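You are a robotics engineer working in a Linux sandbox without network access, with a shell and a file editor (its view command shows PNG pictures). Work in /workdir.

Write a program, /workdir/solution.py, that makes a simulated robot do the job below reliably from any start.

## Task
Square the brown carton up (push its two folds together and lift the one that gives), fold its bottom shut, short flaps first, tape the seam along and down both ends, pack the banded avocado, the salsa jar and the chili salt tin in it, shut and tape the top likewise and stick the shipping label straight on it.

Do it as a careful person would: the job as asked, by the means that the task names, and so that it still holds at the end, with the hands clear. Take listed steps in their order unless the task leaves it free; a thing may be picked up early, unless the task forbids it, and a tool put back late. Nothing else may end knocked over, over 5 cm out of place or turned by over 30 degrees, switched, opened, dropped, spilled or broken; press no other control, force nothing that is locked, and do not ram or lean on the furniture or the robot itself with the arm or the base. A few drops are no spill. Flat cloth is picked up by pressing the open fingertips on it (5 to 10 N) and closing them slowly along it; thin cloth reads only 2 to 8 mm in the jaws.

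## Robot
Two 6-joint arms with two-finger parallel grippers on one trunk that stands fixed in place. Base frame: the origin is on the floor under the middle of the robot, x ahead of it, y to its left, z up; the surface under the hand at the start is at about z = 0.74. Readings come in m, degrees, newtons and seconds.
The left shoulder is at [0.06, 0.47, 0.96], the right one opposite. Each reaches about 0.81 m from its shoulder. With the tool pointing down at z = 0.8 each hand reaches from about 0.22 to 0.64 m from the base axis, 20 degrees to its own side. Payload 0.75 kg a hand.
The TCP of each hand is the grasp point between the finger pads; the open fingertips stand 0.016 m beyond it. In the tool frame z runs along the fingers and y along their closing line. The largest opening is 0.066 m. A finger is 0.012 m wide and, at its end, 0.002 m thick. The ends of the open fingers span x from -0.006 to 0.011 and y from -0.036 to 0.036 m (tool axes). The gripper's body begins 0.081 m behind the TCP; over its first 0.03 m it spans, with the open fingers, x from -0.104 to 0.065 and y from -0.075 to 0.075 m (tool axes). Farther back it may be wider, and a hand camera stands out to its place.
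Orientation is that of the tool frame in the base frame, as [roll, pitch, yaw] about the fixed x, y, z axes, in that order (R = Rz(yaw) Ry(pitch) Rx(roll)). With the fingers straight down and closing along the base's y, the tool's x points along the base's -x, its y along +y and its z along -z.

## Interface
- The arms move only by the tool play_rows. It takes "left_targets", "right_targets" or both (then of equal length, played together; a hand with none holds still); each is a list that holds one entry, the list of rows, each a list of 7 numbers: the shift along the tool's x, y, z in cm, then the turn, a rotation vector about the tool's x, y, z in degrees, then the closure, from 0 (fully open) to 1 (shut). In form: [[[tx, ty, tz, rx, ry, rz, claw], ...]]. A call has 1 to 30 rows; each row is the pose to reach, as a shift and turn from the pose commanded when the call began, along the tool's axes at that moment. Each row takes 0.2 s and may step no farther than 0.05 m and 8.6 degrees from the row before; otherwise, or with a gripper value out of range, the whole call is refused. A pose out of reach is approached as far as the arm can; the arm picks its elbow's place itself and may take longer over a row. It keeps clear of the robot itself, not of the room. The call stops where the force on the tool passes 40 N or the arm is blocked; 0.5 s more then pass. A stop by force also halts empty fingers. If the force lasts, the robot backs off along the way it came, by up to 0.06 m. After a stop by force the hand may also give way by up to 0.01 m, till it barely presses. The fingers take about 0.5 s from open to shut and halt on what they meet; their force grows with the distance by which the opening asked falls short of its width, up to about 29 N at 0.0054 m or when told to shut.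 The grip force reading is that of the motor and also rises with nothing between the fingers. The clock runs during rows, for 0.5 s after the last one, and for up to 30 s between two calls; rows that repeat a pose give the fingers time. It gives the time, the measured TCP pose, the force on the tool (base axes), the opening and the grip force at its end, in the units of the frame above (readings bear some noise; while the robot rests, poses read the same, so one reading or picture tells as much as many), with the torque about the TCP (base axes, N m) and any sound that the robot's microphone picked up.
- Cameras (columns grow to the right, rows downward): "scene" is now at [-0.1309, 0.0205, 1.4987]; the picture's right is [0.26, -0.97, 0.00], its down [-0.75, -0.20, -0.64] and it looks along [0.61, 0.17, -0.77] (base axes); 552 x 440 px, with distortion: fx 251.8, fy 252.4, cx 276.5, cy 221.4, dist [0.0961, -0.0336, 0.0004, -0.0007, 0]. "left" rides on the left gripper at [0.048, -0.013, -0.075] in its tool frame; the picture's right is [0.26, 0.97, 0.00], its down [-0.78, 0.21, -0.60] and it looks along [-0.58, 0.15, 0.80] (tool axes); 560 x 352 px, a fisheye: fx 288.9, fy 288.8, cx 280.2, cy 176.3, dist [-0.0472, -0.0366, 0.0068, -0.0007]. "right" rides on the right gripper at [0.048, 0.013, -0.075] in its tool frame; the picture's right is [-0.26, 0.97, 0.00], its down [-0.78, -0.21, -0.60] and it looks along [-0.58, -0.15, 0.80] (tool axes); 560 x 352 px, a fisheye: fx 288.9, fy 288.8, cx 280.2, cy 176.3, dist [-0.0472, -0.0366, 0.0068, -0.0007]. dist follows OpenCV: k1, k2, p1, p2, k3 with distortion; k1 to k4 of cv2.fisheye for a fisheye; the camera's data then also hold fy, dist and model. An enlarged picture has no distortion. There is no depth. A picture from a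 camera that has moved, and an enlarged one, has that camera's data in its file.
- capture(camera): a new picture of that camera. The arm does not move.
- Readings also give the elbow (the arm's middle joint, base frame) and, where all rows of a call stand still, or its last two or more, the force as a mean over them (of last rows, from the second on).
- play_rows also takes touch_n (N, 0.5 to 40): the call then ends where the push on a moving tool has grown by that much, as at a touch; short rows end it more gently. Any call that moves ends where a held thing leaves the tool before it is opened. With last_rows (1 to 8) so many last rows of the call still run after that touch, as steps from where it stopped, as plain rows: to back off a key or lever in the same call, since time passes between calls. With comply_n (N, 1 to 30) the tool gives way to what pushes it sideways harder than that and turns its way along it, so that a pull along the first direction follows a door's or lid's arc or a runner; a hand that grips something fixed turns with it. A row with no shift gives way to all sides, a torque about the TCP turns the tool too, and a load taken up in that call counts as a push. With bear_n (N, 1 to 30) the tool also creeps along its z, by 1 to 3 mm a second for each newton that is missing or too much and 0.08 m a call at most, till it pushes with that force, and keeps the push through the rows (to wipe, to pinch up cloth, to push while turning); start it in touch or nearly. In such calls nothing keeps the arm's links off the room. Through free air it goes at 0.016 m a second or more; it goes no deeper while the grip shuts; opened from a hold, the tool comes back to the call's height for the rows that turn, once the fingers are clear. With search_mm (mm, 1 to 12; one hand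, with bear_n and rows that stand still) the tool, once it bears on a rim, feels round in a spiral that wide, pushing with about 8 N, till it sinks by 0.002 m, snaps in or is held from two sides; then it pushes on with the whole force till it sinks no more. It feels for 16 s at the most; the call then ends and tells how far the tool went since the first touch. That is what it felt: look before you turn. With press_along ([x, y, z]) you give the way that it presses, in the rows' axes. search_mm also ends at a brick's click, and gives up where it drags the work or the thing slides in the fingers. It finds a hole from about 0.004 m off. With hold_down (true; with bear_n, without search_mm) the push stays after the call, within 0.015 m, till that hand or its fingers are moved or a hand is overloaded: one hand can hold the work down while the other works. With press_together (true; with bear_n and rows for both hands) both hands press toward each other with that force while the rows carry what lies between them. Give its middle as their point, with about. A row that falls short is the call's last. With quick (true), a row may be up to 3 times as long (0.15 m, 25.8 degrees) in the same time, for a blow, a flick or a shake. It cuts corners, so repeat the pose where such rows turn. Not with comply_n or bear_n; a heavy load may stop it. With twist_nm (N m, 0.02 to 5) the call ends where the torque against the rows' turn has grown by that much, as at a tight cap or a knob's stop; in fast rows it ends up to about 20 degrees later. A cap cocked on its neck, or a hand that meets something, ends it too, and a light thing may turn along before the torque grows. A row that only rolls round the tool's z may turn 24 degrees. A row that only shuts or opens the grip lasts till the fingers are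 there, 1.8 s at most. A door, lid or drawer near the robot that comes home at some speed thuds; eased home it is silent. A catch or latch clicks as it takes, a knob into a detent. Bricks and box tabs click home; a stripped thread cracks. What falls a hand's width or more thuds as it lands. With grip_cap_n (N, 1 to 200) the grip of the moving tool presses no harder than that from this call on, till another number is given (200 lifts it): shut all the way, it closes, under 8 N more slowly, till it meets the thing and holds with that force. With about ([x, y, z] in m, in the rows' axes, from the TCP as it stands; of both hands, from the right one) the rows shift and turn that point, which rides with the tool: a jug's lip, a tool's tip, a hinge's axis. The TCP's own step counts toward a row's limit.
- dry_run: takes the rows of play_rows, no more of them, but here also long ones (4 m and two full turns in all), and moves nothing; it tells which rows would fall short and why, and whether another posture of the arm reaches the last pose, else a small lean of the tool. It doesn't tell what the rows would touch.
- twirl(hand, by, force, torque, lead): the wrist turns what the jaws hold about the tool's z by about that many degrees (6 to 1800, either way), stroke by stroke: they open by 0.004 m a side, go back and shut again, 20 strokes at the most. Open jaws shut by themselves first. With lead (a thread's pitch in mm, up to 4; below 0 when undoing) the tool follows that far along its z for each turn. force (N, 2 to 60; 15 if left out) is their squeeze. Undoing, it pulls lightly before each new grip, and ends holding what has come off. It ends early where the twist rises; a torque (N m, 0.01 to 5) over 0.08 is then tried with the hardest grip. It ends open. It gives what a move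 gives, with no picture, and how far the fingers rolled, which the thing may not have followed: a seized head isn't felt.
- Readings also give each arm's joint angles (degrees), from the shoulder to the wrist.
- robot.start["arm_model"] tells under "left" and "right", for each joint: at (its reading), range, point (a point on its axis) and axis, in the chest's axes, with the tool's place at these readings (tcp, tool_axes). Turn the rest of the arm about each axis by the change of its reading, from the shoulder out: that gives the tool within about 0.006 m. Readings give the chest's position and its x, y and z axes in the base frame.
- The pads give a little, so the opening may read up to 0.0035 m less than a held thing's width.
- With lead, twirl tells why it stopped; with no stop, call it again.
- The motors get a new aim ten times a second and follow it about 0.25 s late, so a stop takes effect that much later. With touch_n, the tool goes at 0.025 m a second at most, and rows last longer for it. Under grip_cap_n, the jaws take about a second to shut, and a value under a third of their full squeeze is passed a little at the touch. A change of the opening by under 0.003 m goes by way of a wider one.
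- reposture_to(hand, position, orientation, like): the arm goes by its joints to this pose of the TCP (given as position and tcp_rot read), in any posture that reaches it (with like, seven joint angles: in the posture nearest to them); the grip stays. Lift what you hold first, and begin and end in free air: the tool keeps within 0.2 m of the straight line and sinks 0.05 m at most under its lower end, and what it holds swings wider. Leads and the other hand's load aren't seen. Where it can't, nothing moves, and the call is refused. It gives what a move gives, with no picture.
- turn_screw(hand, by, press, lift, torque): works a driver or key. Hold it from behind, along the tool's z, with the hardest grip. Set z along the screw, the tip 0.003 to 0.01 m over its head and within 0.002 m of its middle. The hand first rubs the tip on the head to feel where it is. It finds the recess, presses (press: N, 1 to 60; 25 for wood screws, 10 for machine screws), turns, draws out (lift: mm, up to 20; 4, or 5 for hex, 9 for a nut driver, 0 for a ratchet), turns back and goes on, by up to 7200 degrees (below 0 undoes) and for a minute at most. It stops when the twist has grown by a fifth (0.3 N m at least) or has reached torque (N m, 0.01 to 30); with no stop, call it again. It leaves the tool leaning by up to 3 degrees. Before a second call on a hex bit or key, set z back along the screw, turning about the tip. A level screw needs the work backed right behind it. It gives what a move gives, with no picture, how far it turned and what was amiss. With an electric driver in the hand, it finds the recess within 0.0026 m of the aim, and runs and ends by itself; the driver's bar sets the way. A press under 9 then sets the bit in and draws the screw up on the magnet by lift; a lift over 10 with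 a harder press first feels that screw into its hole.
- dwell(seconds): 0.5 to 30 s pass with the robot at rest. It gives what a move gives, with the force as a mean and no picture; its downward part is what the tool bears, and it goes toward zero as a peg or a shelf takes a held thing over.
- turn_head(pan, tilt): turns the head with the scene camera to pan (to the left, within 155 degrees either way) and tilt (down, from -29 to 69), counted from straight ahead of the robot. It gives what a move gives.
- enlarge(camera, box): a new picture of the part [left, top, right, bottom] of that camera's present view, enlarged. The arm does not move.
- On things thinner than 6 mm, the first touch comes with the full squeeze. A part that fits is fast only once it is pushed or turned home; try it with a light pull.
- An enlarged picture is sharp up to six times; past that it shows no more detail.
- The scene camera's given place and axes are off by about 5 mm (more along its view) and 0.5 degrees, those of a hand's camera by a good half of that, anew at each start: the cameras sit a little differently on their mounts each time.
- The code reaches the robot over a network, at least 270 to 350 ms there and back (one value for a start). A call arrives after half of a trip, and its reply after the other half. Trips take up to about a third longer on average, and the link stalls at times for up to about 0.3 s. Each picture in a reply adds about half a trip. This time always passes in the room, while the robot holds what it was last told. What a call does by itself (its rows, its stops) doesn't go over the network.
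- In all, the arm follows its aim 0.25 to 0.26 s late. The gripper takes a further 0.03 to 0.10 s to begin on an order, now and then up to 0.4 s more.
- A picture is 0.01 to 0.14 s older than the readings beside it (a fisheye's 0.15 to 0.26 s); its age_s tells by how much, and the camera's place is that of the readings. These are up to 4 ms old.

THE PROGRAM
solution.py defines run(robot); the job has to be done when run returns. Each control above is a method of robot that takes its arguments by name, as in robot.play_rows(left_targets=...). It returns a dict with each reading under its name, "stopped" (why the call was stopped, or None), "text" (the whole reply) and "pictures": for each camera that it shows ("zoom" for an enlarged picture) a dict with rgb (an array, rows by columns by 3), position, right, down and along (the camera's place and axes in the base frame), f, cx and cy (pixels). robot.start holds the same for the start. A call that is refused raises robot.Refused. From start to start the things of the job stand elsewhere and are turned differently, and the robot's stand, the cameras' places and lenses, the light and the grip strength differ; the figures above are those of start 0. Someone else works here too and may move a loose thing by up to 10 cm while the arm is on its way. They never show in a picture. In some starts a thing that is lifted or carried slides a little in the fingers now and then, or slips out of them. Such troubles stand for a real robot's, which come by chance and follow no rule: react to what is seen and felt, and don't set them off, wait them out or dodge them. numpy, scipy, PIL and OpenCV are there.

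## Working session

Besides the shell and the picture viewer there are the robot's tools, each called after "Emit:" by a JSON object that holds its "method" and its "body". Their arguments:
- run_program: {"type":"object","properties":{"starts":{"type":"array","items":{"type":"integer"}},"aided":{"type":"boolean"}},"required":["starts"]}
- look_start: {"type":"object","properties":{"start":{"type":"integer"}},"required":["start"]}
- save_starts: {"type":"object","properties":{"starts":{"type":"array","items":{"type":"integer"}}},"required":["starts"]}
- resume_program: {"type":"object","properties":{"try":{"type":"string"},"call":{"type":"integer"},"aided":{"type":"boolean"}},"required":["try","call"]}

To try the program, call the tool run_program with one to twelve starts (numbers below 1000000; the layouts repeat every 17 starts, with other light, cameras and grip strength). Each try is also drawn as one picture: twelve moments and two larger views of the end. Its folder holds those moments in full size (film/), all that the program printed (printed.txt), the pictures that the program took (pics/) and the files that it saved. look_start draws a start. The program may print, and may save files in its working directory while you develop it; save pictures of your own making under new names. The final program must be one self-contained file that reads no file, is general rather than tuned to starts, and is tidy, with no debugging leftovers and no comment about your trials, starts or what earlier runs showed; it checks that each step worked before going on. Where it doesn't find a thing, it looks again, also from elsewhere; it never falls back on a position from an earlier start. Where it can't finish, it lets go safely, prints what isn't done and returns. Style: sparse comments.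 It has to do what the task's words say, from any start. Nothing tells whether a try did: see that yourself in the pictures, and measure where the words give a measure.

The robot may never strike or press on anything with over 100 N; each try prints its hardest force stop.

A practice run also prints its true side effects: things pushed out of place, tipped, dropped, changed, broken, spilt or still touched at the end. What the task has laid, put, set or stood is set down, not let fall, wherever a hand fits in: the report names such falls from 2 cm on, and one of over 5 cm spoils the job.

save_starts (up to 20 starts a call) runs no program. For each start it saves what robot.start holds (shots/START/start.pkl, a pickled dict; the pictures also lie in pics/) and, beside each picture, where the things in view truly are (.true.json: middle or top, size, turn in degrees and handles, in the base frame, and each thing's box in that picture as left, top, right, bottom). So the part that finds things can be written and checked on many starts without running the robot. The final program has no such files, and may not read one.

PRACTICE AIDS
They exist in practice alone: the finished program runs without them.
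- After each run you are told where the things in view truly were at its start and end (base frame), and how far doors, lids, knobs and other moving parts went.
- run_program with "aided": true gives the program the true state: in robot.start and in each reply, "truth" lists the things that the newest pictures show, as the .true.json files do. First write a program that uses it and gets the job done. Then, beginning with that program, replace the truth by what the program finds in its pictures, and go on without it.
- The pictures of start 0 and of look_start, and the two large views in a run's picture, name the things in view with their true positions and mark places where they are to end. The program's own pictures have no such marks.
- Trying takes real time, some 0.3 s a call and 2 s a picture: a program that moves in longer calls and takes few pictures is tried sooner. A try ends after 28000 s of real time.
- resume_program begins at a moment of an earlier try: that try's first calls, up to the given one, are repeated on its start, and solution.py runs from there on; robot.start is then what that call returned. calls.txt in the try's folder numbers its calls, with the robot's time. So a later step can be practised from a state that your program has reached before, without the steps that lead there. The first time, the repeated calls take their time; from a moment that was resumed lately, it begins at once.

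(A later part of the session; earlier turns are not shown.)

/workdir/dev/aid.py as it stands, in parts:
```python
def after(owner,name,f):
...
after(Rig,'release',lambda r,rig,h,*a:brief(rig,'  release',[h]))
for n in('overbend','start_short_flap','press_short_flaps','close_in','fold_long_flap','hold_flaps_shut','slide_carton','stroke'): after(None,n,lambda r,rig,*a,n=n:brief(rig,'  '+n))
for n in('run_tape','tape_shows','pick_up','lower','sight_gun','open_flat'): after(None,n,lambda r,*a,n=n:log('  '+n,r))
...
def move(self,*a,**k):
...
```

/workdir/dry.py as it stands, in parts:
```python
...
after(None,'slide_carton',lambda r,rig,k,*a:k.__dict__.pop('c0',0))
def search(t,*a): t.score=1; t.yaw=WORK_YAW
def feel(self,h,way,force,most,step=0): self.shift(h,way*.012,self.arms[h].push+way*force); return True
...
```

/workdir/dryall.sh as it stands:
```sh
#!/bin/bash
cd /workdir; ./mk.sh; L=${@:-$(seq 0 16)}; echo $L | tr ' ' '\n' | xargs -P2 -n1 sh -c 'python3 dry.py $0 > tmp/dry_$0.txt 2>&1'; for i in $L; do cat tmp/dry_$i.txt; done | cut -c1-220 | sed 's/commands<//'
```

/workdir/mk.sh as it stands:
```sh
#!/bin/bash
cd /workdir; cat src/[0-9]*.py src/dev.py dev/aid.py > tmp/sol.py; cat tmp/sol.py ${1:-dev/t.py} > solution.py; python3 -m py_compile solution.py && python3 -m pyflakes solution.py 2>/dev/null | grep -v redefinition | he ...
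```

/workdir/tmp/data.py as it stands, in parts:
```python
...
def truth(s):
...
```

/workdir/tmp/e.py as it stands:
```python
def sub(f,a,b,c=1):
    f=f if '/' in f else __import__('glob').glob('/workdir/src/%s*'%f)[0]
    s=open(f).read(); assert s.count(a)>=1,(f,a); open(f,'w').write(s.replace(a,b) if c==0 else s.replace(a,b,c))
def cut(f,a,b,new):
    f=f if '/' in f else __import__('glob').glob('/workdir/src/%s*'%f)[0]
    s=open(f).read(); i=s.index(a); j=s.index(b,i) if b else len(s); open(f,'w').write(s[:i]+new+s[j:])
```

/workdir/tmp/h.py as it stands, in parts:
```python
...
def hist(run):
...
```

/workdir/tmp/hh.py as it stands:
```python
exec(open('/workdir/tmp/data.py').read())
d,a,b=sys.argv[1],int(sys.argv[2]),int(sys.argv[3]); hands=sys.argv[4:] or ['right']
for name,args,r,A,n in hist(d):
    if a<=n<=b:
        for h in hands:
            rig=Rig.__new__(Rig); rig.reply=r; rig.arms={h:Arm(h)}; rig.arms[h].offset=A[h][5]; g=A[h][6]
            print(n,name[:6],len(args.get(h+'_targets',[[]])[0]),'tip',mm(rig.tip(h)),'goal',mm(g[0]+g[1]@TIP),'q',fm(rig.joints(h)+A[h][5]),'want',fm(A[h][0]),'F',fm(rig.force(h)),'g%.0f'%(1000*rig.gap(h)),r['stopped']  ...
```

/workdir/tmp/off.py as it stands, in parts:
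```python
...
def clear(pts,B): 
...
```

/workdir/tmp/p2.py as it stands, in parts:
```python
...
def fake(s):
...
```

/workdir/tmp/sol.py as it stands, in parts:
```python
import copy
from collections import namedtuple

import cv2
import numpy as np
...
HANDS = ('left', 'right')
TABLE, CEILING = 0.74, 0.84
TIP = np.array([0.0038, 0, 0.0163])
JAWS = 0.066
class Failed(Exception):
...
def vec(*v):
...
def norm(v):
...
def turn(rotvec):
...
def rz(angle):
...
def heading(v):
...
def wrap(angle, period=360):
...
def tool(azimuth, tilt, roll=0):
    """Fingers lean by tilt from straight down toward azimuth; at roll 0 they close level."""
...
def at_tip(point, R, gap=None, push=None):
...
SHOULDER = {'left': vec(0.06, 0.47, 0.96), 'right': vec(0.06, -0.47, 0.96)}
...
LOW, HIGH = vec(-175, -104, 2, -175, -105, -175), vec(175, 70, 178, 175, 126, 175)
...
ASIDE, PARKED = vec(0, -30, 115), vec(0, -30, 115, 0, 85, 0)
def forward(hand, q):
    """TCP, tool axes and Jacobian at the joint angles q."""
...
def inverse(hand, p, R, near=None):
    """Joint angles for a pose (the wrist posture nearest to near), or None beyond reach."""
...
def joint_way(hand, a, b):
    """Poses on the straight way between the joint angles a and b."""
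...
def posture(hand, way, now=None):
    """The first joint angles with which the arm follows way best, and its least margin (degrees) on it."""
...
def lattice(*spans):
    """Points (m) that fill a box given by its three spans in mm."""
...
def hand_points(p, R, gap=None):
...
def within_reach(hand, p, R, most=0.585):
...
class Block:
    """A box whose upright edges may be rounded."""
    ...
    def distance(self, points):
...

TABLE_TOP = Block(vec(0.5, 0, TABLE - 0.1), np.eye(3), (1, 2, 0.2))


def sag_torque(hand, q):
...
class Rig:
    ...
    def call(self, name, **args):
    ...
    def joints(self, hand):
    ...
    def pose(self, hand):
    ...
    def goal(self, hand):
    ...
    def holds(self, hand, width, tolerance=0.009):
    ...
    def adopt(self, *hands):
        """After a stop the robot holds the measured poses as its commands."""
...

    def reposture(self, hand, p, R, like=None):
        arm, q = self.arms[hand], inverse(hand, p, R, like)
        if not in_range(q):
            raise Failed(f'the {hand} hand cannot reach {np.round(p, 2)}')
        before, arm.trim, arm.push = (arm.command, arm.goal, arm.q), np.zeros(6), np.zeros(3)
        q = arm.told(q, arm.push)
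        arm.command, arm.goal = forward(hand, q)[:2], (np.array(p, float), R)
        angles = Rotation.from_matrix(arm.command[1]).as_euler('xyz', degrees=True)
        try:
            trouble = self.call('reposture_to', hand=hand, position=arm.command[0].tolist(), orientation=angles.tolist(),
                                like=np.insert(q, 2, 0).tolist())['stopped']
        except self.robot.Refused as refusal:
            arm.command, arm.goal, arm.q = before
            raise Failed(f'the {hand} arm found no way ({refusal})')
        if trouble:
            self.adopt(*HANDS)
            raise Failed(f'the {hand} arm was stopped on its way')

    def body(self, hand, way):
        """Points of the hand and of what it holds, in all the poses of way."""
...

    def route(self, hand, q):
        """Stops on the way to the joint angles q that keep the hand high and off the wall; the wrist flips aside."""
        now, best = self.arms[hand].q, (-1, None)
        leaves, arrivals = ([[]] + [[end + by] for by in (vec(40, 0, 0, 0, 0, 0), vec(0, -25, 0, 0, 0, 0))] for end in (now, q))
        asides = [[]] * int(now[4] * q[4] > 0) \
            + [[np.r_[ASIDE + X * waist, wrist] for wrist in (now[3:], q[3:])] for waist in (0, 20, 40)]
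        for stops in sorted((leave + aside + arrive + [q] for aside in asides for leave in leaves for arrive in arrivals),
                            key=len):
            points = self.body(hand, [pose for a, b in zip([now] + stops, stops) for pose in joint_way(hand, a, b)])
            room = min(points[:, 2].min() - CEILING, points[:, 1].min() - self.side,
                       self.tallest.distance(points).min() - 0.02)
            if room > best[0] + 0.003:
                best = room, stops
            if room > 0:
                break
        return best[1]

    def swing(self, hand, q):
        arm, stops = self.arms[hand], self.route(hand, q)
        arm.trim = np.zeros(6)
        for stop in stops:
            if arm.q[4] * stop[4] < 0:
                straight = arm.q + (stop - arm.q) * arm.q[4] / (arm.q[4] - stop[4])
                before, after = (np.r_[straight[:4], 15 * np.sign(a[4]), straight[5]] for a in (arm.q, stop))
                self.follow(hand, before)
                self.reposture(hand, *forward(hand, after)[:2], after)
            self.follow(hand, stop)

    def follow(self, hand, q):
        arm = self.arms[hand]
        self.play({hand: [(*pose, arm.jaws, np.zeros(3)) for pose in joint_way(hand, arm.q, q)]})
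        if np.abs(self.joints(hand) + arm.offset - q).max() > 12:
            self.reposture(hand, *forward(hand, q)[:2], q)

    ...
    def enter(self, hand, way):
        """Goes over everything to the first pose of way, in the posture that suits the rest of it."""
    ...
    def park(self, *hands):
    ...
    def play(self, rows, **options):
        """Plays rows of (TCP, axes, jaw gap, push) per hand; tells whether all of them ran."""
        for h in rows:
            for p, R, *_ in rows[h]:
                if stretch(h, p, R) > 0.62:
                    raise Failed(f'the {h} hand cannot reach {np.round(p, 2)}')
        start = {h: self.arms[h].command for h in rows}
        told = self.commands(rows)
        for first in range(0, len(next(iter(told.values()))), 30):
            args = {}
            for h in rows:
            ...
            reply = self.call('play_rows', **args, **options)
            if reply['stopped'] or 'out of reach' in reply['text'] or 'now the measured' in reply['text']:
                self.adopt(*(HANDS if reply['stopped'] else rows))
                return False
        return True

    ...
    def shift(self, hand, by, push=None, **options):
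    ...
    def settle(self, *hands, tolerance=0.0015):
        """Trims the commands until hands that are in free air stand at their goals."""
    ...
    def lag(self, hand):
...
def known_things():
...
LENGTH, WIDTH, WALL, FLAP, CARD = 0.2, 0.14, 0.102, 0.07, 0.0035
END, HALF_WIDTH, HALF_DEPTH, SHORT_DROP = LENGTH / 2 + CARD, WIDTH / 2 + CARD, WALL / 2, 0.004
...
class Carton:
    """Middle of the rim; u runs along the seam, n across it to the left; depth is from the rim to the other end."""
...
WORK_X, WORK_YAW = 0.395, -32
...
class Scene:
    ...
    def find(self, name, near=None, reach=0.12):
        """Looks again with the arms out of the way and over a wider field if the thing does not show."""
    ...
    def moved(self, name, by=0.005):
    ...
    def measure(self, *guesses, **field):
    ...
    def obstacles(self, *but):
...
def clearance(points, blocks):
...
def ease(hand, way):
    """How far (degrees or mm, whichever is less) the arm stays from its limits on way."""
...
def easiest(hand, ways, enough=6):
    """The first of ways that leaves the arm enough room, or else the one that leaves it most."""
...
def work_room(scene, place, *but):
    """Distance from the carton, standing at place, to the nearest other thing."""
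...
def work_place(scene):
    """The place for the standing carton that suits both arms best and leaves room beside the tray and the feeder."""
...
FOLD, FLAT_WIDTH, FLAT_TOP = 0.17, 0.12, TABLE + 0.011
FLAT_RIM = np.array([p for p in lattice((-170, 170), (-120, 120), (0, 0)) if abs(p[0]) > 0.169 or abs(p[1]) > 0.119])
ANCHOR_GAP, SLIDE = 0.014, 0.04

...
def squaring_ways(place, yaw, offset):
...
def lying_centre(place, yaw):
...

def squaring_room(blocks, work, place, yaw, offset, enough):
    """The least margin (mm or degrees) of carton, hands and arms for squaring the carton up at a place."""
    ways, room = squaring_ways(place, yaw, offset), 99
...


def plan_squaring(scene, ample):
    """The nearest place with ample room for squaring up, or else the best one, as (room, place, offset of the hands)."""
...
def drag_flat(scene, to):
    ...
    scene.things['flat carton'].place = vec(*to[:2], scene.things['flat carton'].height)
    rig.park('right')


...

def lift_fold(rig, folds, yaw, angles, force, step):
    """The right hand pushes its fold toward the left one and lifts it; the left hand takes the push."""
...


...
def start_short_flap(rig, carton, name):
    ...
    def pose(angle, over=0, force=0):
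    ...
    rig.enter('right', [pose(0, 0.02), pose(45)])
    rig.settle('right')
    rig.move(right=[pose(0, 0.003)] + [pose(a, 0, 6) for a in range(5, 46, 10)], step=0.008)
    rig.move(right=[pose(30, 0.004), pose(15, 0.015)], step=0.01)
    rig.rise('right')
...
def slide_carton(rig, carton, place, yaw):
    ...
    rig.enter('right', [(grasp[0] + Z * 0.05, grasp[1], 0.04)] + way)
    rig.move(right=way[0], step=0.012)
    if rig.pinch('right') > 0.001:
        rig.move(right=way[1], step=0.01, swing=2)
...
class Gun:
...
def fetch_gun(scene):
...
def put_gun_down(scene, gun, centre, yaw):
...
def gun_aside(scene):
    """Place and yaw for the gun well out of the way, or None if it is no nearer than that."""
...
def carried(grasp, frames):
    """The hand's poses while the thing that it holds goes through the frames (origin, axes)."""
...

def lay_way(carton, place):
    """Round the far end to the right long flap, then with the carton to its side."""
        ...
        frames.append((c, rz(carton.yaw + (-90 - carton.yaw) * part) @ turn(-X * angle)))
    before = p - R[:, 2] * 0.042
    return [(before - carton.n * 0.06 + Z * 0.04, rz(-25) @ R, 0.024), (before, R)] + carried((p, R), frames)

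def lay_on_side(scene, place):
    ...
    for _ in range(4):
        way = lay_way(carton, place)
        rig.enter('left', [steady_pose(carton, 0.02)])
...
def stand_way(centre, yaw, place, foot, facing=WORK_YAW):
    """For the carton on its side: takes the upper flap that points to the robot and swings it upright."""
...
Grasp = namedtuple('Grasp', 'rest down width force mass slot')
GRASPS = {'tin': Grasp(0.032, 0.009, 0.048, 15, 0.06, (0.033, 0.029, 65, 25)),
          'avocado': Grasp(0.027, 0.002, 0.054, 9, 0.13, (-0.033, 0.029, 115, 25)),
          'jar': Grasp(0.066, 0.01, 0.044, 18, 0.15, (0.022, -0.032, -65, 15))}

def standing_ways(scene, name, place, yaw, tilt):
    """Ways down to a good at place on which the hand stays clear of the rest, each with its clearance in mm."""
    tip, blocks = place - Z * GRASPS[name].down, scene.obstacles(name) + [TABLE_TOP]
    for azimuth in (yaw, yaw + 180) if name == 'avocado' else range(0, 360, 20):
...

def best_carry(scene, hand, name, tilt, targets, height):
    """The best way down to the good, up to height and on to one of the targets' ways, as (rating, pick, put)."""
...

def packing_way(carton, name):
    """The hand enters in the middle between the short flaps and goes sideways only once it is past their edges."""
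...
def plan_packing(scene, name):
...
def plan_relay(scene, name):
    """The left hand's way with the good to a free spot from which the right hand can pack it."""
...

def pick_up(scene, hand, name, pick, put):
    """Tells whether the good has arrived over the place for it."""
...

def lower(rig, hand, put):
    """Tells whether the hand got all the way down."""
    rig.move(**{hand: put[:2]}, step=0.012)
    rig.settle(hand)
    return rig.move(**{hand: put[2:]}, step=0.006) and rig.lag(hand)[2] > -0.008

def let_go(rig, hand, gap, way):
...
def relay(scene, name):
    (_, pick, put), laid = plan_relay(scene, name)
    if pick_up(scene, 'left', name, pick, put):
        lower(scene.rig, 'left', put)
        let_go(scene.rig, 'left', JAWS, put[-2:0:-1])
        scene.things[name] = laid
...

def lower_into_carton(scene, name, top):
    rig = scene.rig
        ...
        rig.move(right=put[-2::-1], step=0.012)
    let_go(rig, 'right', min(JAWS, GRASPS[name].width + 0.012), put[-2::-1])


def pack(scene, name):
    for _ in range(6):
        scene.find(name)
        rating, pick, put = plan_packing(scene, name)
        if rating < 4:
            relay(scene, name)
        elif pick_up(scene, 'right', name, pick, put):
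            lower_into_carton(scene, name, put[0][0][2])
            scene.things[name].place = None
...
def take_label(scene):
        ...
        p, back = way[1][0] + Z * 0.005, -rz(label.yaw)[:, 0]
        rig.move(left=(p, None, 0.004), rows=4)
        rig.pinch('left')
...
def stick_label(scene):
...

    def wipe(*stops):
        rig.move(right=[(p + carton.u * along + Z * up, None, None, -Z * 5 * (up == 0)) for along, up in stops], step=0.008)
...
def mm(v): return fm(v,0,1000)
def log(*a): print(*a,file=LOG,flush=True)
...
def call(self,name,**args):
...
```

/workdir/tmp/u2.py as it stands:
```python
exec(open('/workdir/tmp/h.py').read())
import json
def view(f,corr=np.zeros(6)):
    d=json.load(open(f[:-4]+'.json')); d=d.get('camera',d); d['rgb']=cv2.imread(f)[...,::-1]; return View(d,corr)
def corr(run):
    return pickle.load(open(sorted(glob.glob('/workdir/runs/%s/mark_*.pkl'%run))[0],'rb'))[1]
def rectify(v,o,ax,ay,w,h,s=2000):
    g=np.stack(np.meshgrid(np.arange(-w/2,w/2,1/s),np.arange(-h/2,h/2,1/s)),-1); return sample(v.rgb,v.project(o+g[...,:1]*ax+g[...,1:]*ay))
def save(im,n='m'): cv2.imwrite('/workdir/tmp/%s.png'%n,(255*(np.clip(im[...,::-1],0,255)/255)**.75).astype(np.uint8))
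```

```bash
cd /workdir && cat > tmp/oor.py <<'E'
exec(open('/workdir/tmp/data.py').read())
for f in sorted(glob.glob('/workdir/runs/*/hist.pkl')):
    d=f.split('/')[-2]
    try: H=hist(d)
    except Exception: continue
    for i,x in enumerate(H):
        r=x[2]
        if 'out of reach' in r['text'] or 'fell short' in r['text']:
            print(d,x[4] if len(x)>4 else i,[len(v[0]) for k,v in x[1].items() if 'targets' in k],[l[:260] for l in r['text'].split('\n') if not l.startswith(('left_','right_','chest','head','time','left joints','right joints')) and 'truth' not in l])
E
python3 tmp/oor.py | tail -14
```

```text
Traceback (most recent call last):
  File "/workdir/tmp/oor.py", line 8, in <module>
    if 'out of reach' in r['text'] or 'fell short' in r['text']:
                         ~^^^^^^^^
TypeError: tuple indices must be integers or slices, not str
```

```bash
cd /workdir && sed -i 's/        r=x\[2\]/        r=x[2]\n        if not isinstance(r,dict): continue/' tmp/oor.py; python3 tmp/oor.py | tail -14; grep -a -h "out of reach" runs/0[0-4]*/*.txt | cut -c1-250 | sort | uniq | head -12
```

```text
     ['right hand out of reach, approached as far as the arm can: row 1 (row 1: joint 6 at its end (1 is at the shoulder); short by 0.008 m and 2.0 degrees)']
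     ['right hand out of reach, approached as far as the arm can: row 1 (row 1: joint 6 at its end (1 is at the shoulder); short by 0.009 m and 2.0 degrees)']
     ['right hand out of reach, approached as far as the arm can: row 12 (row 12: joint 6 at its end (1 is at the shoulder); short by 0.003 m and 2.0 degrees)']
  REACH 63 ['right hand out of reach, approached as far as the arm can: row 12 (row 12: joint 6 at its end (1 is at the shoulder); short by 0.003 m and 2.0 degrees)']
  REACH 68 ['right hand out of reach, approached as far as the arm can: row 1 (row 1: joint 6 at its end (1 is at the shoulder); short by 0.009 m and 2.0 degrees)']
  REACH 70 ['right hand out of reach, approached as far as the arm can: row 1 (row 1: joint 6 at its end (1 is at the shoulder); short by 0.008 m and 2.0 degrees)']
REACH ['left hand out of reach, approached as far as the arm can: row 1 (row 1: the arm is stretched; short by 0.009 m and 0.0 degrees)']
REACH ['left hand out of reach, approached as far as the arm can: row 1 (row 1: the arm is stretched; short by 0.01 m and 0.0 degrees)']
REACH ['left hand out of reach, approached as far as the arm can: row 1 (row 1: the arm is stretched; short by 0.011 m and 0.0 degrees)']
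left hand out of reach, approached as far as the arm can: row 2 (row 2: joint 6 at its end (1 is at the shoulder); short by 0.0 m and 0.0 degrees)Traceback (most recent call last):
  File "/workdir/tmp/oor.py", line 9, in <module>
    if 'out of reach' in r['text'] or 'fell short' in r['text']:
                         ~^^^^^^^^
KeyError: 'text'
```

```bash
cd /workdir && cat tmp/p2.py | head -30; cat > tmp/yw.py <<'E'
exec(open('/workdir/tmp/p2.py').read())
for s in map(int,sys.argv[1:]):
    sc=fake(s); sc.rig.side=-[.735,.765,.735,.685,.765,.765,.765,.765,.78,.78,.845,.735,.78,.83,.685,.83,.815][s%17]+.01
    sc.work=work_place(sc); g=gun_aside(sc)
    if g: sc.things['tape gun'].place,sc.things['tape gun'].yaw=g
    f=sc.things['flat carton']; y0=f.yaw; out=[]
    for y in(-110,-100,-90,-80,-70,-60):
        f.yaw=y; r=plan_squaring(sc,16); out.append('%d:%.0f%s'%(y,r[0],mm(r[1][:2]) if r[1] is not None else ''))
    print(s,'y%.0f'%y0,*out,flush=True)
E
(timeout 500 python3 tmp/yw.py 5 14 0 16 > tmp/yw1.txt 2>&1 &  timeout 500 python3 tmp/yw.py 1 11 12 3 > tmp/yw2.txt 2>&1; wait); cat tmp/yw1.txt tmp/yw2.txt
```

```text
exec(open('/workdir/tmp/data.py').read())
import time
def fake(s):
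    T=truth(s); sc=Scene.__new__(Scene); sc.things=known_things(); sc.carton=None
    for n,tn in (('tray','goods tray'),('avocado','banded avocado'),('jar','salsa jar'),('tin','chili salt tin'),('label','shipping label'),('tape gun','red tape gun'),('flat carton','brown carton')):
        if tn not in T: continue
        t=sc.things[n]; t.yaw=T[tn]['yaw']+90*(n=='label'); t.place=vec(*T[tn]['centre'][:2],t.height)+rz(t.yaw)[:,0]*{'avocado':-.0055,'flat carton':.07}.get(n,0)
    return sc
if __name__=='__main__':
  for s in range(17):
    sc=fake(s); sc.things['flat carton'].place=None; sc.carton=Carton(vec(.41,min(-.17,sc.things['tray'].place[1]-.36),.843),-30,.103); o=[]; t0=time.time()
    for n in GOODS:
        p=plan_packing(sc,n)
        if p[0]>4: o.append('%s direct %.0f'%(n,p[0]))
        else:
            try: p=plan_relay(sc,n); o.append('%s relay %.0f t%.0f %s'%(n,p[0],np.degrees(np.arccos(-p[1][0][1][2,2])),mm(p[2][-1][0][:2])))
            except Failed as e: o.append('%s FAIL'%n)
        sc.things[n].place=None
    print(s,'y %.2f'%sc.carton.centre[1],mm(sc.things['tape gun'].place[:2]) if sc.things['tape gun'].place is not None else '','gap %.0f'%(1000*clearance(sc.things['tray'].place+cuboid((-100,0,100),(-80,0,80),(0,))@rz(sc.things['tray'].yaw).T,[sc.carton.block()])),*o,'%.1fs'%(time.time()-t0),sep=' | ',flush=True)
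Traceback (most recent call last):
  File "/workdir/tmp/yw.py", line 1, in <module>
    exec(open('/workdir/tmp/p2.py').read())
    ~~~~^^^^^^^^^^^^^^^^^^^^^^^^^^^^^^^^^^^
  File "<string>", line 13, in <module>
  File "<string>", line 1678, in plan_packing
  File "<string>", line 1656, in best_carry
  File "<string>", line 1643, in standing_ways
  File "<string>", line 969, in obstacles
AttributeError: 'Scene' object has no attribute 'rig'
Traceback (most recent call last):
  File "/workdir/tmp/yw.py", line 1, in <module>
    exec(open('/workdir/tmp/p2.py').read())
    ~~~~^^^^^^^^^^^^^^^^^^^^^^^^^^^^^^^^^^^
  File "<string>", line 13, in <module>
  File "<string>", line 1678, in plan_packing
  File "<string>", line 1656, in best_carry
  File "<string>", line 1643, in standing_ways
  File "<string>", line 969, in obstacles
AttributeError: 'Scene' object has no attribute 'rig'
```

```bash
cd /workdir && cat > tmp/p2.py <<'E'
exec(open('/workdir/tmp/data.py').read())
import time
def fake(s):
    T=truth(s); sc=Scene.__new__(Scene); sc.things=known_things(); sc.carton=None
    sc.rig=type('R',(),dict(side=-[.735,.765,.735,.685,.765,.765,.765,.765,.78,.78,.845,.735,.78,.83,.685,.83,.815][s%17]+.01))
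    for n,tn in (('tray','goods tray'),('avocado','banded avocado'),('jar','salsa jar'),('tin','chili salt tin'),('label','shipping label'),('tape gun','red tape gun'),('flat carton','brown carton')):
        if tn not in T: continue
        t=sc.things[n]; t.yaw=T[tn]['yaw']+90*(n=='label'); t.place=vec(*T[tn]['centre'][:2],t.height)+rz(t.yaw)[:,0]*{'avocado':-.0055,'flat carton':.07}.get(n,0)
    return sc
E
sed -i 's/; sc.rig.side=.*//' tmp/yw.py; (timeout 400 python3 tmp/yw.py 5 14 0 16 > tmp/yw1.txt 2>&1 &  timeout 400 python3 tmp/yw.py 1 11 12 3 > tmp/yw2.txt 2>&1; wait); cat tmp/yw1.txt tmp/yw2.txt; python3 - <<'E'
exec(open('/workdir/tmp/p2.py').read())
print([round(truth(s)['brown carton']['yaw']) for s in range(17)])
E
```

```text
  plan -1 (370,-240,750) -0.03
  plan 7 (350,-270,750) -0.03
  plan 14 (350,-270,750) -0.03
  plan 14 (370,-270,750) -0.03
  plan 9 (390,-270,750) 0.03
  plan 6 (410,-270,750) 0
5 y-104 -110:-1(370,-240) -100:7(350,-270) -90:14(350,-270) -80:14(370,-270) -70:9(390,-270) -60:6(410,-270)
  plan 21 (390,-70,750) -0.03
  plan 19 (410,-60,750) -0.03
  plan 20 (440,-80,750) -0.03
  plan 18 (390,-30,750) 0
  plan 19 (420,-30,750) 0
  plan 16 (420,-40,750) -0.03
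14 y51 -110:21(390,-70) -100:19(410,-60) -90:20(440,-80) -80:18(390,-30) -70:19(420,-30) -60:16(420,-40)
  plan 17 (390,-150,750) -0.03
  plan 18 (364,-135,750) 0
  plan 18 (364,-135,750) 0.03
  plan 22 (370,-150,750) -0.03
  plan 19 (400,-130,750) -0.03
  plan 16 (420,-140,750) -0.03
0 y-89 -110:17(390,-150) -100:18(364,-135) -90:18(364,-135) -80:22(370,-150) -70:19(400,-130) -60:16(420,-140)
  plan 1 (370,-240,750) -0.03
  plan 7 (350,-270,750) -0.03
  plan 12 (350,-270,750) -0.03
  plan 16 (370,-260,750) -0.03
  plan 14 (400,-250,750) 0
  plan 13 (420,-240,750) -0.03
16 y-100 -110:1(370,-240) -100:7(350,-270) -90:12(350,-270) -80:16(370,-260) -70:14(400,-250) -60:13(420,-240)
  plan -7 (360,-260,750) -0.03
  plan 1 (350,-290,750) -0.03
  plan 9 (350,-280,750) -0.03
  plan 14 (370,-270,750) -0.03
  plan 6 (385,-275,750) 0.03
  plan 6 (410,-280,750) 0
1 y-81 -110:-7(360,-260) -100:1(350,-290) -90:9(350,-280) -80:14(370,-270) -70:6(385,-275) -60:6(410,-280)
  plan 14 (380,-170,750) -0.03
  plan 17 (360,-130,750) 0
  plan 26 (341,-133,750) 0
  plan 22 (370,-130,750) 0
  plan 22 (400,-130,750) 0
  plan 16 (420,-130,750) -0.03
11 y-108 -110:14(380,-170) -100:17(360,-130) -90:26(341,-133) -80:22(370,-130) -70:22(400,-130) -60:16(420,-130)
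  plan 6 (380,-220,750) -0.03
  plan 10 (410,-220,750) -0.03
  plan 12 (350,-280,750) -0.03
  plan 14 (370,-270,750) -0.03
  plan 16 (400,-240,750) -0.03
  plan 13 (420,-240,750) -0.03
12 y-90 -110:6(380,-220) -100:10(410,-220) -90:12(350,-280) -80:14(370,-270) -70:16(400,-240) -60:13(420,-240)
  plan 17 (400,-140,750) -0.03
  plan 17 (430,-140,750) -0.03
  plan 16 (380,-100,750) -0.03
  plan 22 (420,-90,750) -0.03
  plan 17 (410,-90,750) 0
  plan 16 (420,-100,750) -0.03
3 y-86 -110:17(400,-140) -100:17(430,-140) -90:16(380,-100) -80:22(420,-90) -70:17(410,-90) -60:16(420,-100)
[-89, -81, -72, -86, -65, -104, -107, -89, -91, -82, -97, -108, -90, -67, 51, -79, -100]
```

```bash
cd /workdir && cat > tmp/ed.py <<'E'
exec(open('tmp/e.py').read())
sub('10',"TABLE_TOP = Block(vec(0.5, 0, TABLE - 0.1), np.eye(3), (1, 2, 0.2))\n","TABLE_TOP = Block(vec(0.5, 0, TABLE - 0.1), np.eye(3), (1, 2, 0.2))\nTRUNK = Block(vec(-0.15, 0, 1), np.eye(3), (0.4, 0.4, 2))\n")
cut('10',"    def route(self, hand, q):","    def swing(","""    def room(self, hand, way):
        \"\"\"How far the hand stays above the things on the table, and off the wall, the carton and the trunk.\"\"\"
        points = self.body(hand, way)
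        return vec(points[:, 2].min() - CEILING, points[:, 1].min() - self.side,
                   self.tallest.distance(points).min() - 0.02, TRUNK.distance(points).min())

    def route(self, hand, q):
        \"\"\"Stops on the way to the joint angles q that leave the hand room; the wrist flips aside.\"\"\"
        now, best = self.arms[hand].q, (-1, None)
        least = np.minimum(0, self.room(hand, [forward(hand, end)[:2] for end in (now, q)]) - 0.002)
        leaves, arrivals = ([[]] + [[end + by] for by in (vec(40, 0, 0, 0, 0, 0), vec(0, -25, 0, 0, 0, 0))] for end in (now, q))
        asides = [[]] * int(now[4] * q[4] > 0) \\
            + [[np.r_[ASIDE + X * waist, wrist] for wrist in (now[3:], q[3:])] for waist in (0, 20, 40)]
        for stops in sorted((leave + aside + arrive + [q] for aside in asides for leave in leaves for arrive in arrivals),
                            key=len):
            room = min(self.room(hand, [pose for a, b in zip([now] + stops, stops) for pose in joint_way(hand, a, b)]) - least)
            if room > best[0] + 0.003:
                best = room, stops
            if room > 0:
                break
        return best[1]

""")
sub('10',"        if np.abs(self.joints(hand) + arm.offset - q).max() > 12:\n","        if np.abs(self.joints(hand) + arm.offset - q).max() > 6 or norm(self.lag(hand)) > 0.014:\n")
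sub('10',"""            if reply['stopped'] or 'out of reach' in reply['text'] or 'now the measured' in reply['text']:
                self.adopt(*(HANDS if reply['stopped'] else rows))
                return False
""","""            if reply['stopped'] or 'now the measured' in reply['text']:
                self.adopt(*(HANDS if reply['stopped'] else rows))
                return False
            if 'out of reach' in reply['text']:
                for h in rows:
                    self.halt(h)
                return False
""")
sub('10',"    def reposture(self","""    def halt(self, hand):
        \"\"\"Makes the measured pose the command, where the robot has not done so itself.\"\"\"
        self.adopt(hand)
        self.call('reposture_to', hand=hand, position=self.reply[hand + '_position'],
                  orientation=self.reply[hand + '_tcp_rot'], like=self.reply[hand + '_joint angles'])

    def reposture(self""")
sub('60',"    rig.move(right=way[0], step=0.012)\n","    rig.settle('right')\n    rig.move(right=way[0], step=0.012)\n")
sub('80',"(p, None, 0.004), rows=4","(p, None, 0.011), rows=4")
cut('80',"    def wipe(","    rig.park('right')\n    carton = scene.measure()","""    def dab(*places):
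        for along in places:
            down = p + carton.u * along
            rig.move(right=[(rig.goal('right')[0] + Z * 0.01,), (down + Z * 0.01,), (down, None, None, -Z * 5)], rows=2)

    dab(0.017, 0.034, 0.05, 0)
    rig.move(left=(rig.goal('left')[0] + Z * 0.003, None, 0.008), rows=4)
    rig.shift('left', -carton.u * 0.036, step=0.004)
    rig.shift('left', Z * 0.05 - carton.u * 0.03)
    rig.park('left')
    dab(-0.017, -0.034, -0.05)
    rig.shift('right', Z * 0.02, step=0.01)
""")
cut('75',"GRASPS = {","\n\ndef standing_ways","""GRASPS = {'tin': Grasp(0.032, 0.009, 0.048, 15, 0.06, (-0.035, 0.037, 115, 25)),
          'avocado': Grasp(0.027, 0.002, 0.054, 9, 0.13, (-0.002, -0.021, -75, 25)),
          'jar': Grasp(0.066, 0.01, 0.044, 18, 0.15, (0.034, 0.036, 65, 25))}
""")
sub('55',"ANCHOR_GAP, SLIDE = 0.014, 0.04","ANCHOR_GAP, SLIDE, SQUARING_YAW = 0.014, 0.04, -80")
cut('55',"def squaring_room(","def lift_fold(",'''def hand_room(hand, way, blocks):
    """The least margin (mm or degrees) of a hand and its arm on way."""
    return min(ease(hand, way), 1000 * clearance(np.vstack([hand_points(*pose[:3]) for pose in way]), blocks))


def squaring_margins(blocks, work, place, yaw, offset):
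    """Margins (mm or degrees) of carton, hands and arms for squaring the carton up at a place."""
    leaning = lattice((0, 140), (-120, 120), (0, 0)) @ turn(-Y * 128).T + X * (SLIDE - FOLD - CARD) - Z * 0.01
    yield 1000 * clearance(place + np.vstack([FLAT_RIM, leaning]) @ rz(yaw).T, blocks) - 5
    ways = squaring_ways(place, yaw, offset)
    yield hand_room('left', ways['left'], blocks)
    yield hand_room('right', ways['right'][:3], blocks)
    yield ease('right', ways['right'])
    yield ease('right', stand_way(lying_centre(place, yaw), yaw, work, HALF_DEPTH + FLAP))


def best_place(flat, margins, ample, choices=(None,)):
    """The nearest place whose margins are all ample, or else the best one, as (room, place, choice)."""
    grid, best = [vec(x, y, flat.height) for x in np.arange(0.35, 0.52, 0.01) for y in np.arange(-0.36, 0, 0.01)], (-20, None, 0)
    for place in [flat.place] + sorted(grid, key=lambda place: norm(place - flat.place)):
        for choice in choices:
            for room in accumulate(margins(place, choice), min):
                if room <= best[0]:
                    break
            else:
                best = room, place, choice
        if best[0] > ample:
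            break
    return best


def plan_squaring(scene, ample):
    flat, blocks = scene.things['flat carton'], scene.obstacles('flat carton')
    return best_place(flat, lambda place, offset: squaring_margins(blocks, scene.work, place, flat.yaw, offset),
                      ample, (0, -0.03, 0.03))


def dragging_way(hand, tips, blocks):
    """The most upright hand that can take its fingertips along tips."""
    azimuth = heading(tips[0] - SHOULDER[hand])
    ways = [[at_tip(tip, tool(azimuth, tilt), 0) for tip in tips] for tilt in (10, 20, 30, 40, 48)]
    return max(ways, key=lambda way: min(12, hand_room(hand, way, blocks)))


def turning_ways(start, end, yaw, by, blocks):
    """Both hands' ways while they stand across the flat's middle, turn it by an angle and move it from start to end."""
    across = rz(-by / 2) @ Y
    across = across / max(np.abs(across @ rz(yaw))[:2] / (FOLD - 0.035, FLAT_WIDTH - 0.02))
    return {hand: dragging_way(hand, [vec(*(start + t * (end - start))[:2], FLAT_TOP) + rz(t * by) @ across * side
                                      for t in np.linspace(0, 1, 4)], blocks) for hand, side in zip(HANDS, (1, -1))}


def drag(rig, ways, push=-Z * 6):
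    """Presses the fingertips on the flat and draws it along ways, making up for what the soft arms fall behind."""
    for hand, way in ways.items():
        rig.enter(hand, [(way[0][0] + Z * 0.014, *way[0][1:])] + way)
    if all(rig.feel(hand, -Z, norm(push), 0.04) for hand in ways):
        level = vec(1, 1, 0)
        rig.move(**{h: [(rig.goal(h)[0] + pose[0] - way[0][0], None, None, push) for pose in way[1:]]
                    for h, way in ways.items()}, step=0.008)
        for _ in range(3):
            rest = {h: (way[-1][0] - rig.pose(h)[0]) * level for h, way in ways.items()}
            if max(map(norm, rest.values())) > 0.002:
                rig.move(**{h: (rig.goal(h)[0] + rest[h], None, None, push) for h in ways}, step=0.008)
        rig.move(**{h: (rig.goal(h)[0] - rig.lag(h) * level, None, None, push) for h in ways})
    rig.move(**{h: (rig.goal(h)[0] + Z * 0.03,) for h in ways}, step=0.008)
    rig.park(*ways)


def shift_flat(scene, to):
    flat = scene.things['flat carton']
    tips = [vec(*place[:2], FLAT_TOP) for place in (flat.place, to)]
    drag(scene.rig, {'right': dragging_way('right', tips, scene.obstacles('flat carton'))})
    flat.place = to


def turn_flat(scene):
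    """Turns the flat with both hands, stroke by stroke, at a place where its corners stay clear."""
    blocks = scene.obstacles('flat carton')
    for _ in range(9):
        flat = scene.find('flat carton')
        rest = wrap(SQUARING_YAW - flat.yaw)
        if abs(rest) < 6:
            return
        by = rest / np.ceil(abs(rest) / 50)
        swept = np.vstack([FLAT_RIM @ rz(flat.yaw + angle).T for angle in np.linspace(0, rest, 19)])

        def margins(place, _):
            yield 1000 * clearance(place + swept, blocks) - 5
            for hand, way in turning_ways(place, place, flat.yaw, by, blocks).items():
                yield hand_room(hand, way, blocks)

        room, hub, _ = best_place(flat, margins, 10)
        if room < 0:
            raise Failed('there is no room to turn the flat carton')
        ways = turning_ways(flat.place, hub, flat.yaw, by, blocks)
        if norm(hub - flat.place) < 0.025 and min(hand_room(hand, way, blocks) for hand, way in ways.items()) > room / 2:
            drag(scene.rig, ways)
        else:
            shift_flat(scene, hub)
    raise Failed('the flat carton could not be turned')


def place_flat(scene):
    """Makes room for squaring the carton up, and tells where along its folds the hands are to work."""
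    ample = 9
    for _ in range(9):
        flat = scene.find('flat carton')
        room, place, offset = plan_squaring(scene, ample)
        cramped = room < min(ample, 7)
        if (cramped or work_room(scene, scene.work) < 0.018) and gun_aside(scene):
            put_gun_down(scene, fetch_gun(scene), *gun_aside(scene))
            scene.rig.park('right')
        elif cramped and abs(wrap(SQUARING_YAW - flat.yaw)) > 7:
            turn_flat(scene)
        elif place is None:
            break
        elif norm(place - flat.place) < 0.004:
            return offset
        else:
            shift_flat(scene, place)
            ample = max(3, min(ample, room) - 3)
    raise Failed('there is no room to square the carton up')


''')
sub('10',"from collections import namedtuple\n","from collections import namedtuple\nfrom itertools import accumulate\n")
sub('/workdir/dev/aid.py',"'stroke')","'drag')")
sub('/workdir/dry.py',"def search(t,*a)","""def dr(r,rig,ways):
    if len(ways)==2:
        f=SC[0].things['flat carton']; a,b=([w[k][0]+w[k][1]@TIP for w in ways.values()] for k in(0,-1)); f.yaw+=wrap(heading(b[0]-b[1])-heading(a[0]-a[1])); f.place=np.r_[(b[0]+b[1])[:2]/2,f.height]; log('  plan turn',mm(f.place),round(f.yaw))
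after(None,'drag',dr)
def search(t,*a)""")
E
python3 tmp/ed.py; ./dryall.sh 5 14 16 0 1 11 12 3 | grep -v "other 8\|other 12"
```

```text
5 | calls | 396 | 66s |   plan 4 (380,-250,750) -0.03 |   plan 4 (380,-250,750) -0.03 |   plan turn (380,-260,750) -80 |   plan 11 (380,-260,750) -0.03
14 | calls | 435 | 60s |   plan -20 False 0 |   plan -20 False 0 |   plan turn (410,-40,750) 7 |   plan turn (410,-40,750) -36 |   plan turn (410,-40,750) -80 |   plan 10 (400,-40,750) 0 |   plan 10 (400,-40,750) 0
     turn_over right posture -1 enter<lay_on_side<turn_over
     turn_over right range -1 lay_on_side<turn_over
16 | calls | 377 | 28s |   plan 7 (350,-270,750) -0.03 |   plan 7 (350,-270,750) -0.03
0 | calls | 369 | 32s |   plan 8 (440,-110,750) -0.03 |   plan 8 (440,-110,750) -0.03
     tape_bottom right stretch 0 run_tape<tape_seam<tape_bottom
1 | calls | 200 | 19s |   plan -1 (370,-290,750) -0.03 |   plan 12 (380,-270,750) -0.03 |   plan 12 (380,-270,750) -0.03 | FAILED pack_goods Failed('there is no way to bring the avocado to the carton')
11 | calls | 371 | 27s |   plan 8 (370,-110,750) -0.03 |   plan 8 (370,-110,750) -0.03
     tape_bottom right platform -2 fetch_gun<tape_seam<tape_bottom
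     tape_top right platform 0 put_gun_down<tape_seam<tape_top
12 | calls | 370 | 32s |   plan -4 (410,-220,750) -0.03 |   plan 10 (380,-270,750) -0.03 |   plan 10 (380,-270,750) -0.03
     turn_over right posture 2 enter<lay_on_side<turn_over
     turn_over right range 2 lay_on_side<turn_over
3 | calls | 370 | 24s |   plan 10 (390,-70,750) -0.03 |   plan 10 (390,-70,750) -0.03
     tape_bottom right leaflet -21 fetch_gun<tape_seam<tape_bottom
     tape_top right leaflet -23 put_gun_down<tape_seam<tape_top
```

```bash
cd /workdir && cat > tmp/lw.py <<'E'
exec(open('/workdir/tmp/p2.py').read())
for x in(.37,.395,.41):
  for y in(-.14,-.17,-.21):
    o=[]
    for yaw in(-40,-35,-30,-25):
        k=Carton(vec(x,y,.912),yaw,.172); w=lay_way(k,vec(WORK_X,-.18,0)); q,m=posture('right',w)
        qs=[q]
        for p in w[1:]: qs.append(inverse('right',*p[:2],qs[-1]))
        qs=np.array(qs); M=np.minimum(qs-LOW,HIGH-qs); i,j=np.unravel_index(M.argmin(),M.shape)
        o.append('%d:%.0f p%d q%d=%.0f'%(yaw,m,i,j+1,qs[i,j]))
    print(x,y,*o,sep='  ')
print(qs.round())
sc=fake(1); sc.things['flat carton'].place=None; sc.things['tin'].place=None; sc.carton=Carton(vec(.395,-.32,.843),-32,.103)
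put=packing_way(sc.carton,'avocado'); print(ease('right',put),posture('right',put),sc.things['tray'].place,sc.things['avocado'].place,sc.things['avocado'].yaw)
print(plan_packing(sc,'avocado')[0])
E
python3 tmp/lw.py
```

```text
0.37  -0.14  -40:20 p1 q2=50  -35:16 p1 q2=54  -30:12 p1 q2=58  -25:7 p1 q2=63
0.37  -0.17  -40:21 p1 q2=49  -35:17 p1 q2=53  -30:13 p1 q2=57  -25:9 p1 q2=61
0.37  -0.21  -40:21 p1 q2=49  -35:18 p1 q2=52  -30:14 p1 q2=56  -25:10 p1 q2=60
0.395  -0.14  -40:16 p1 q2=54  -35:12 p1 q2=58  -30:6 p1 q2=64  -25:-0 p1 q2=70
0.395  -0.17  -40:17 p1 q2=53  -35:13 p1 q2=57  -30:8 p1 q2=62  -25:2 p1 q2=68
0.395  -0.21  -40:17 p1 q2=53  -35:13 p1 q2=57  -30:9 p1 q2=61  -25:4 p1 q2=66
0.41  -0.14  -40:13 p1 q2=57  -35:8 p1 q2=62  -30:2 p1 q2=68  -25:-9 p1 q2=79
0.41  -0.17  -40:14 p1 q2=56  -35:9 p1 q2=61  -30:4 p1 q2=66  -25:-4 p1 q2=74
0.41  -0.21  -40:15 p1 q2=55  -35:10 p1 q2=60  -30:5 p1 q2=65  -25:-1 p1 q2=71
[[  -4.   49.   74.   38.  102. -142.]
 [   7.   71.   36.   31.  121. -144.]
 [   9.   65.   54.   30.  110. -149.]
 [   9.   62.   54.   28.  113. -145.]
 [   5.   47.   84.   35.   98. -135.]
 [   3.   33.  107.   43.   88. -121.]
 [   4.   25.  120.   53.   87. -100.]
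 [   6.   24.  126.   62.   88.  -88.]
 [   5.   29.  122.   63.   95.  -77.]
 [   5.   37.  116.   65.  102.  -66.]]
25.29518337297418 (array([ 30.381 ,  19.7242, 100.7229, -16.9501,  78.9796, 143.508 ]), np.float64(25.29518337297418)) [0.405 0.04  0.753] [0.3697 0.0365 0.772 ] -87.0
0
```

```bash
cd /workdir && cat > tmp/ed.py <<'E'
exec(open('tmp/e.py').read())
cut('75',"def best_carry(","def packing_way",'''def across_way(hand, a, b, height):
    """From over the pose a to over b; the hand turns the way round that its wrist allows."""
    ahead = heading((a[0] + b[0]) / 2 - SHOULDER[hand])
    by = wrap(heading(b[1][:, 2]) - ahead) - wrap(heading(a[1][:, 2]) - ahead)
    return [within_reach(hand, vec(*(a[0] + t * (b[0] - a[0]))[:2], height), rz(t * by) @ a[1]) for t in (0, 0.5, 1)], abs(by)


def best_carry(scene, hand, name, tilt, targets, height):
    """The best ways down to the good, across at height and down to one of the targets, as (rating, pick, across, put)."""
    good, best = scene.things[name], (0, None, None, None)
    targets = [(room, put) for room, put in targets if ease(hand, put) > 4]
    for room, pick in standing_ways(scene, name, good.place, good.yaw, tilt) if targets else ():
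        for space, put in targets if ease(hand, pick) > 4 else ():
            across, turned = across_way(hand, pick[0], put[0], height)
            rating = min(room, space, ease(hand, pick[::-1] + across + put), 15) - turned / 100
            best = max(best, (rating, pick, across, put), key=lambda option: option[0])
    return best


''')
cut('75',"def pick_up(","def lower(",'''def pick_up(scene, hand, name, pick, across, put):
    """Tells whether the good has arrived over the place for it."""
    rig, grasp = scene.rig, GRASPS[name]
    rig.enter(hand, [(*across[0], JAWS)] + pick + across + put)
    if scene.moved(name):
        return False
    rig.move(**{hand: pick[1]})
    rig.settle(hand)
    rig.move(**{hand: pick[2]}, step=0.007)
    rig.move(**{hand: (None, None, 0)}, rows=3, grip_cap_n=grasp.force)
    rig.move(**{hand: ()}, rows=5)
    rig.arms[hand].load = (grasp.mass, TIP)
    if rig.holds(hand, grasp.width) and rig.move(**{hand: pick[1]}, step=0.008) \\
            and rig.move(**{hand: across}, step=0.02, swing=5) and rig.holds(hand, grasp.width):
        return True
    if rig.holds(hand, grasp.width):
        rig.move(**{hand: across[:1] + pick}, step=0.012)
    let_go(rig, hand, JAWS, [(rig.goal(hand)[0] + Z * 0.06,)])
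    return False


''')
sub('75',"    rig.move(**{hand: put[:2]}, step=0.012)\n    rig.settle(hand)\n    return rig.move(**{hand: put[2:]}, step=0.006)","    rig.move(**{hand: put[:1]}, step=0.012)\n    rig.settle(hand)\n    return rig.move(**{hand: put[1:]}, step=0.006)")
sub('75',"""    (_, pick, put), laid = plan_relay(scene, name)
    if pick_up(scene, 'left', name, pick, put):""","""    (_, pick, across, put), laid = plan_relay(scene, name)
    if pick_up(scene, 'left', name, pick, across, put):""")
sub('75',"put[-2:0:-1])","put[-2::-1])")
cut('75',"def lower_into_carton","def pack(",'''def lower_into_carton(scene, name):
    rig = scene.rig
    over = rig.goal('right')
    for attempt in range(3):
        put = packing_way(scene.measure(), name)
        if lower(rig, 'right', put) or attempt == 2:
            break
        rig.move(right=put[-2::-1] + [over], step=0.012)
    let_go(rig, 'right', min(JAWS, GRASPS[name].width + 0.012), put[-2::-1])


''')
sub('75',"rating, pick, put = plan_packing","rating, *ways = plan_packing")
sub('75',"pick_up(scene, 'right', name, pick, put):\n            lower_into_carton(scene, name, put[0][0][2])","pick_up(scene, 'right', name, *ways):\n            lower_into_carton(scene, name)")
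sub('70',"def lay_way(carton, place):","def lay_way(carton, place, swerve):")
sub('70',"""    before = p - R[:, 2] * 0.042
    return [(before - carton.n * 0.06 + Z * 0.04, rz(-25) @ R, 0.024), (before, R)] + carried((p, R), frames)""",
"""    before = p + R @ TIP - R[:, 2] * 0.042
    return [at_tip(before - carton.n * 0.06 + Z * 0.04, rz(-25) @ R, 0.024), at_tip(before, rz(-swerve) @ R)] \\
        + carried((p, R), frames)""")
sub('70',"way = lay_way(carton, place)","way = easiest('right', [lay_way(carton, place, swerve) for swerve in (0, 5, 10, 15)], 8)")
E
python3 tmp/ed.py; ./dryall.sh | grep -v "other 8\|other 12" | sed 's/ |   plan.*//'; grep -l FAILED tmp/dry_*.txt
```

```text
0 | calls | 372 | 33s
     tape_bottom right stretch 0 run_tape<tape_seam<tape_bottom
1 | calls | 360 | 27s
2 | calls | 385 | 27s
     square_up right leaflet -6 fetch_gun<place_flat<square_up
     tape_top right leaflet -8 put_gun_down<tape_seam<tape_top
3 | calls | 374 | 23s
     tape_bottom right leaflet -21 fetch_gun<tape_seam<tape_bottom
     tape_top right leaflet -23 put_gun_down<tape_seam<tape_top
4 | calls | 386 | 26s
5 | calls | 385 | 65s
6 | calls | 347 | 20s
7 | calls | 356 | 31s
8 | calls | 388 | 32s
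     square_up right leaflet 3 fetch_gun<place_flat<square_up
     tape_top right leaflet 0 put_gun_down<tape_seam<tape_top
9 | calls | 351 | 23s
     square_up right platform 1 fetch_gun<place_flat<square_up
     tape_bottom right stretch 2 run_tape<tape_seam<tape_bottom
     tape_top right platform 4 put_gun_down<tape_seam<tape_top
10 | calls | 352 | 24s
11 | calls | 374 | 27s
     tape_bottom right platform -2 fetch_gun<tape_seam<tape_bottom
     tape_top right platform 0 put_gun_down<tape_seam<tape_top
12 | calls | 373 | 36s
13 | calls | 402 | 38s
     square_up right leaflet -38 fetch_gun<place_flat<square_up
     tape_top right leaflet -38 put_gun_down<tape_seam<tape_top
14 | calls | 438 | 61s
15 | calls | 372 | 37s
16 | calls | 380 | 28s
```

```bash
cd /workdir; ./mk.sh
```

```text
(no output)
```

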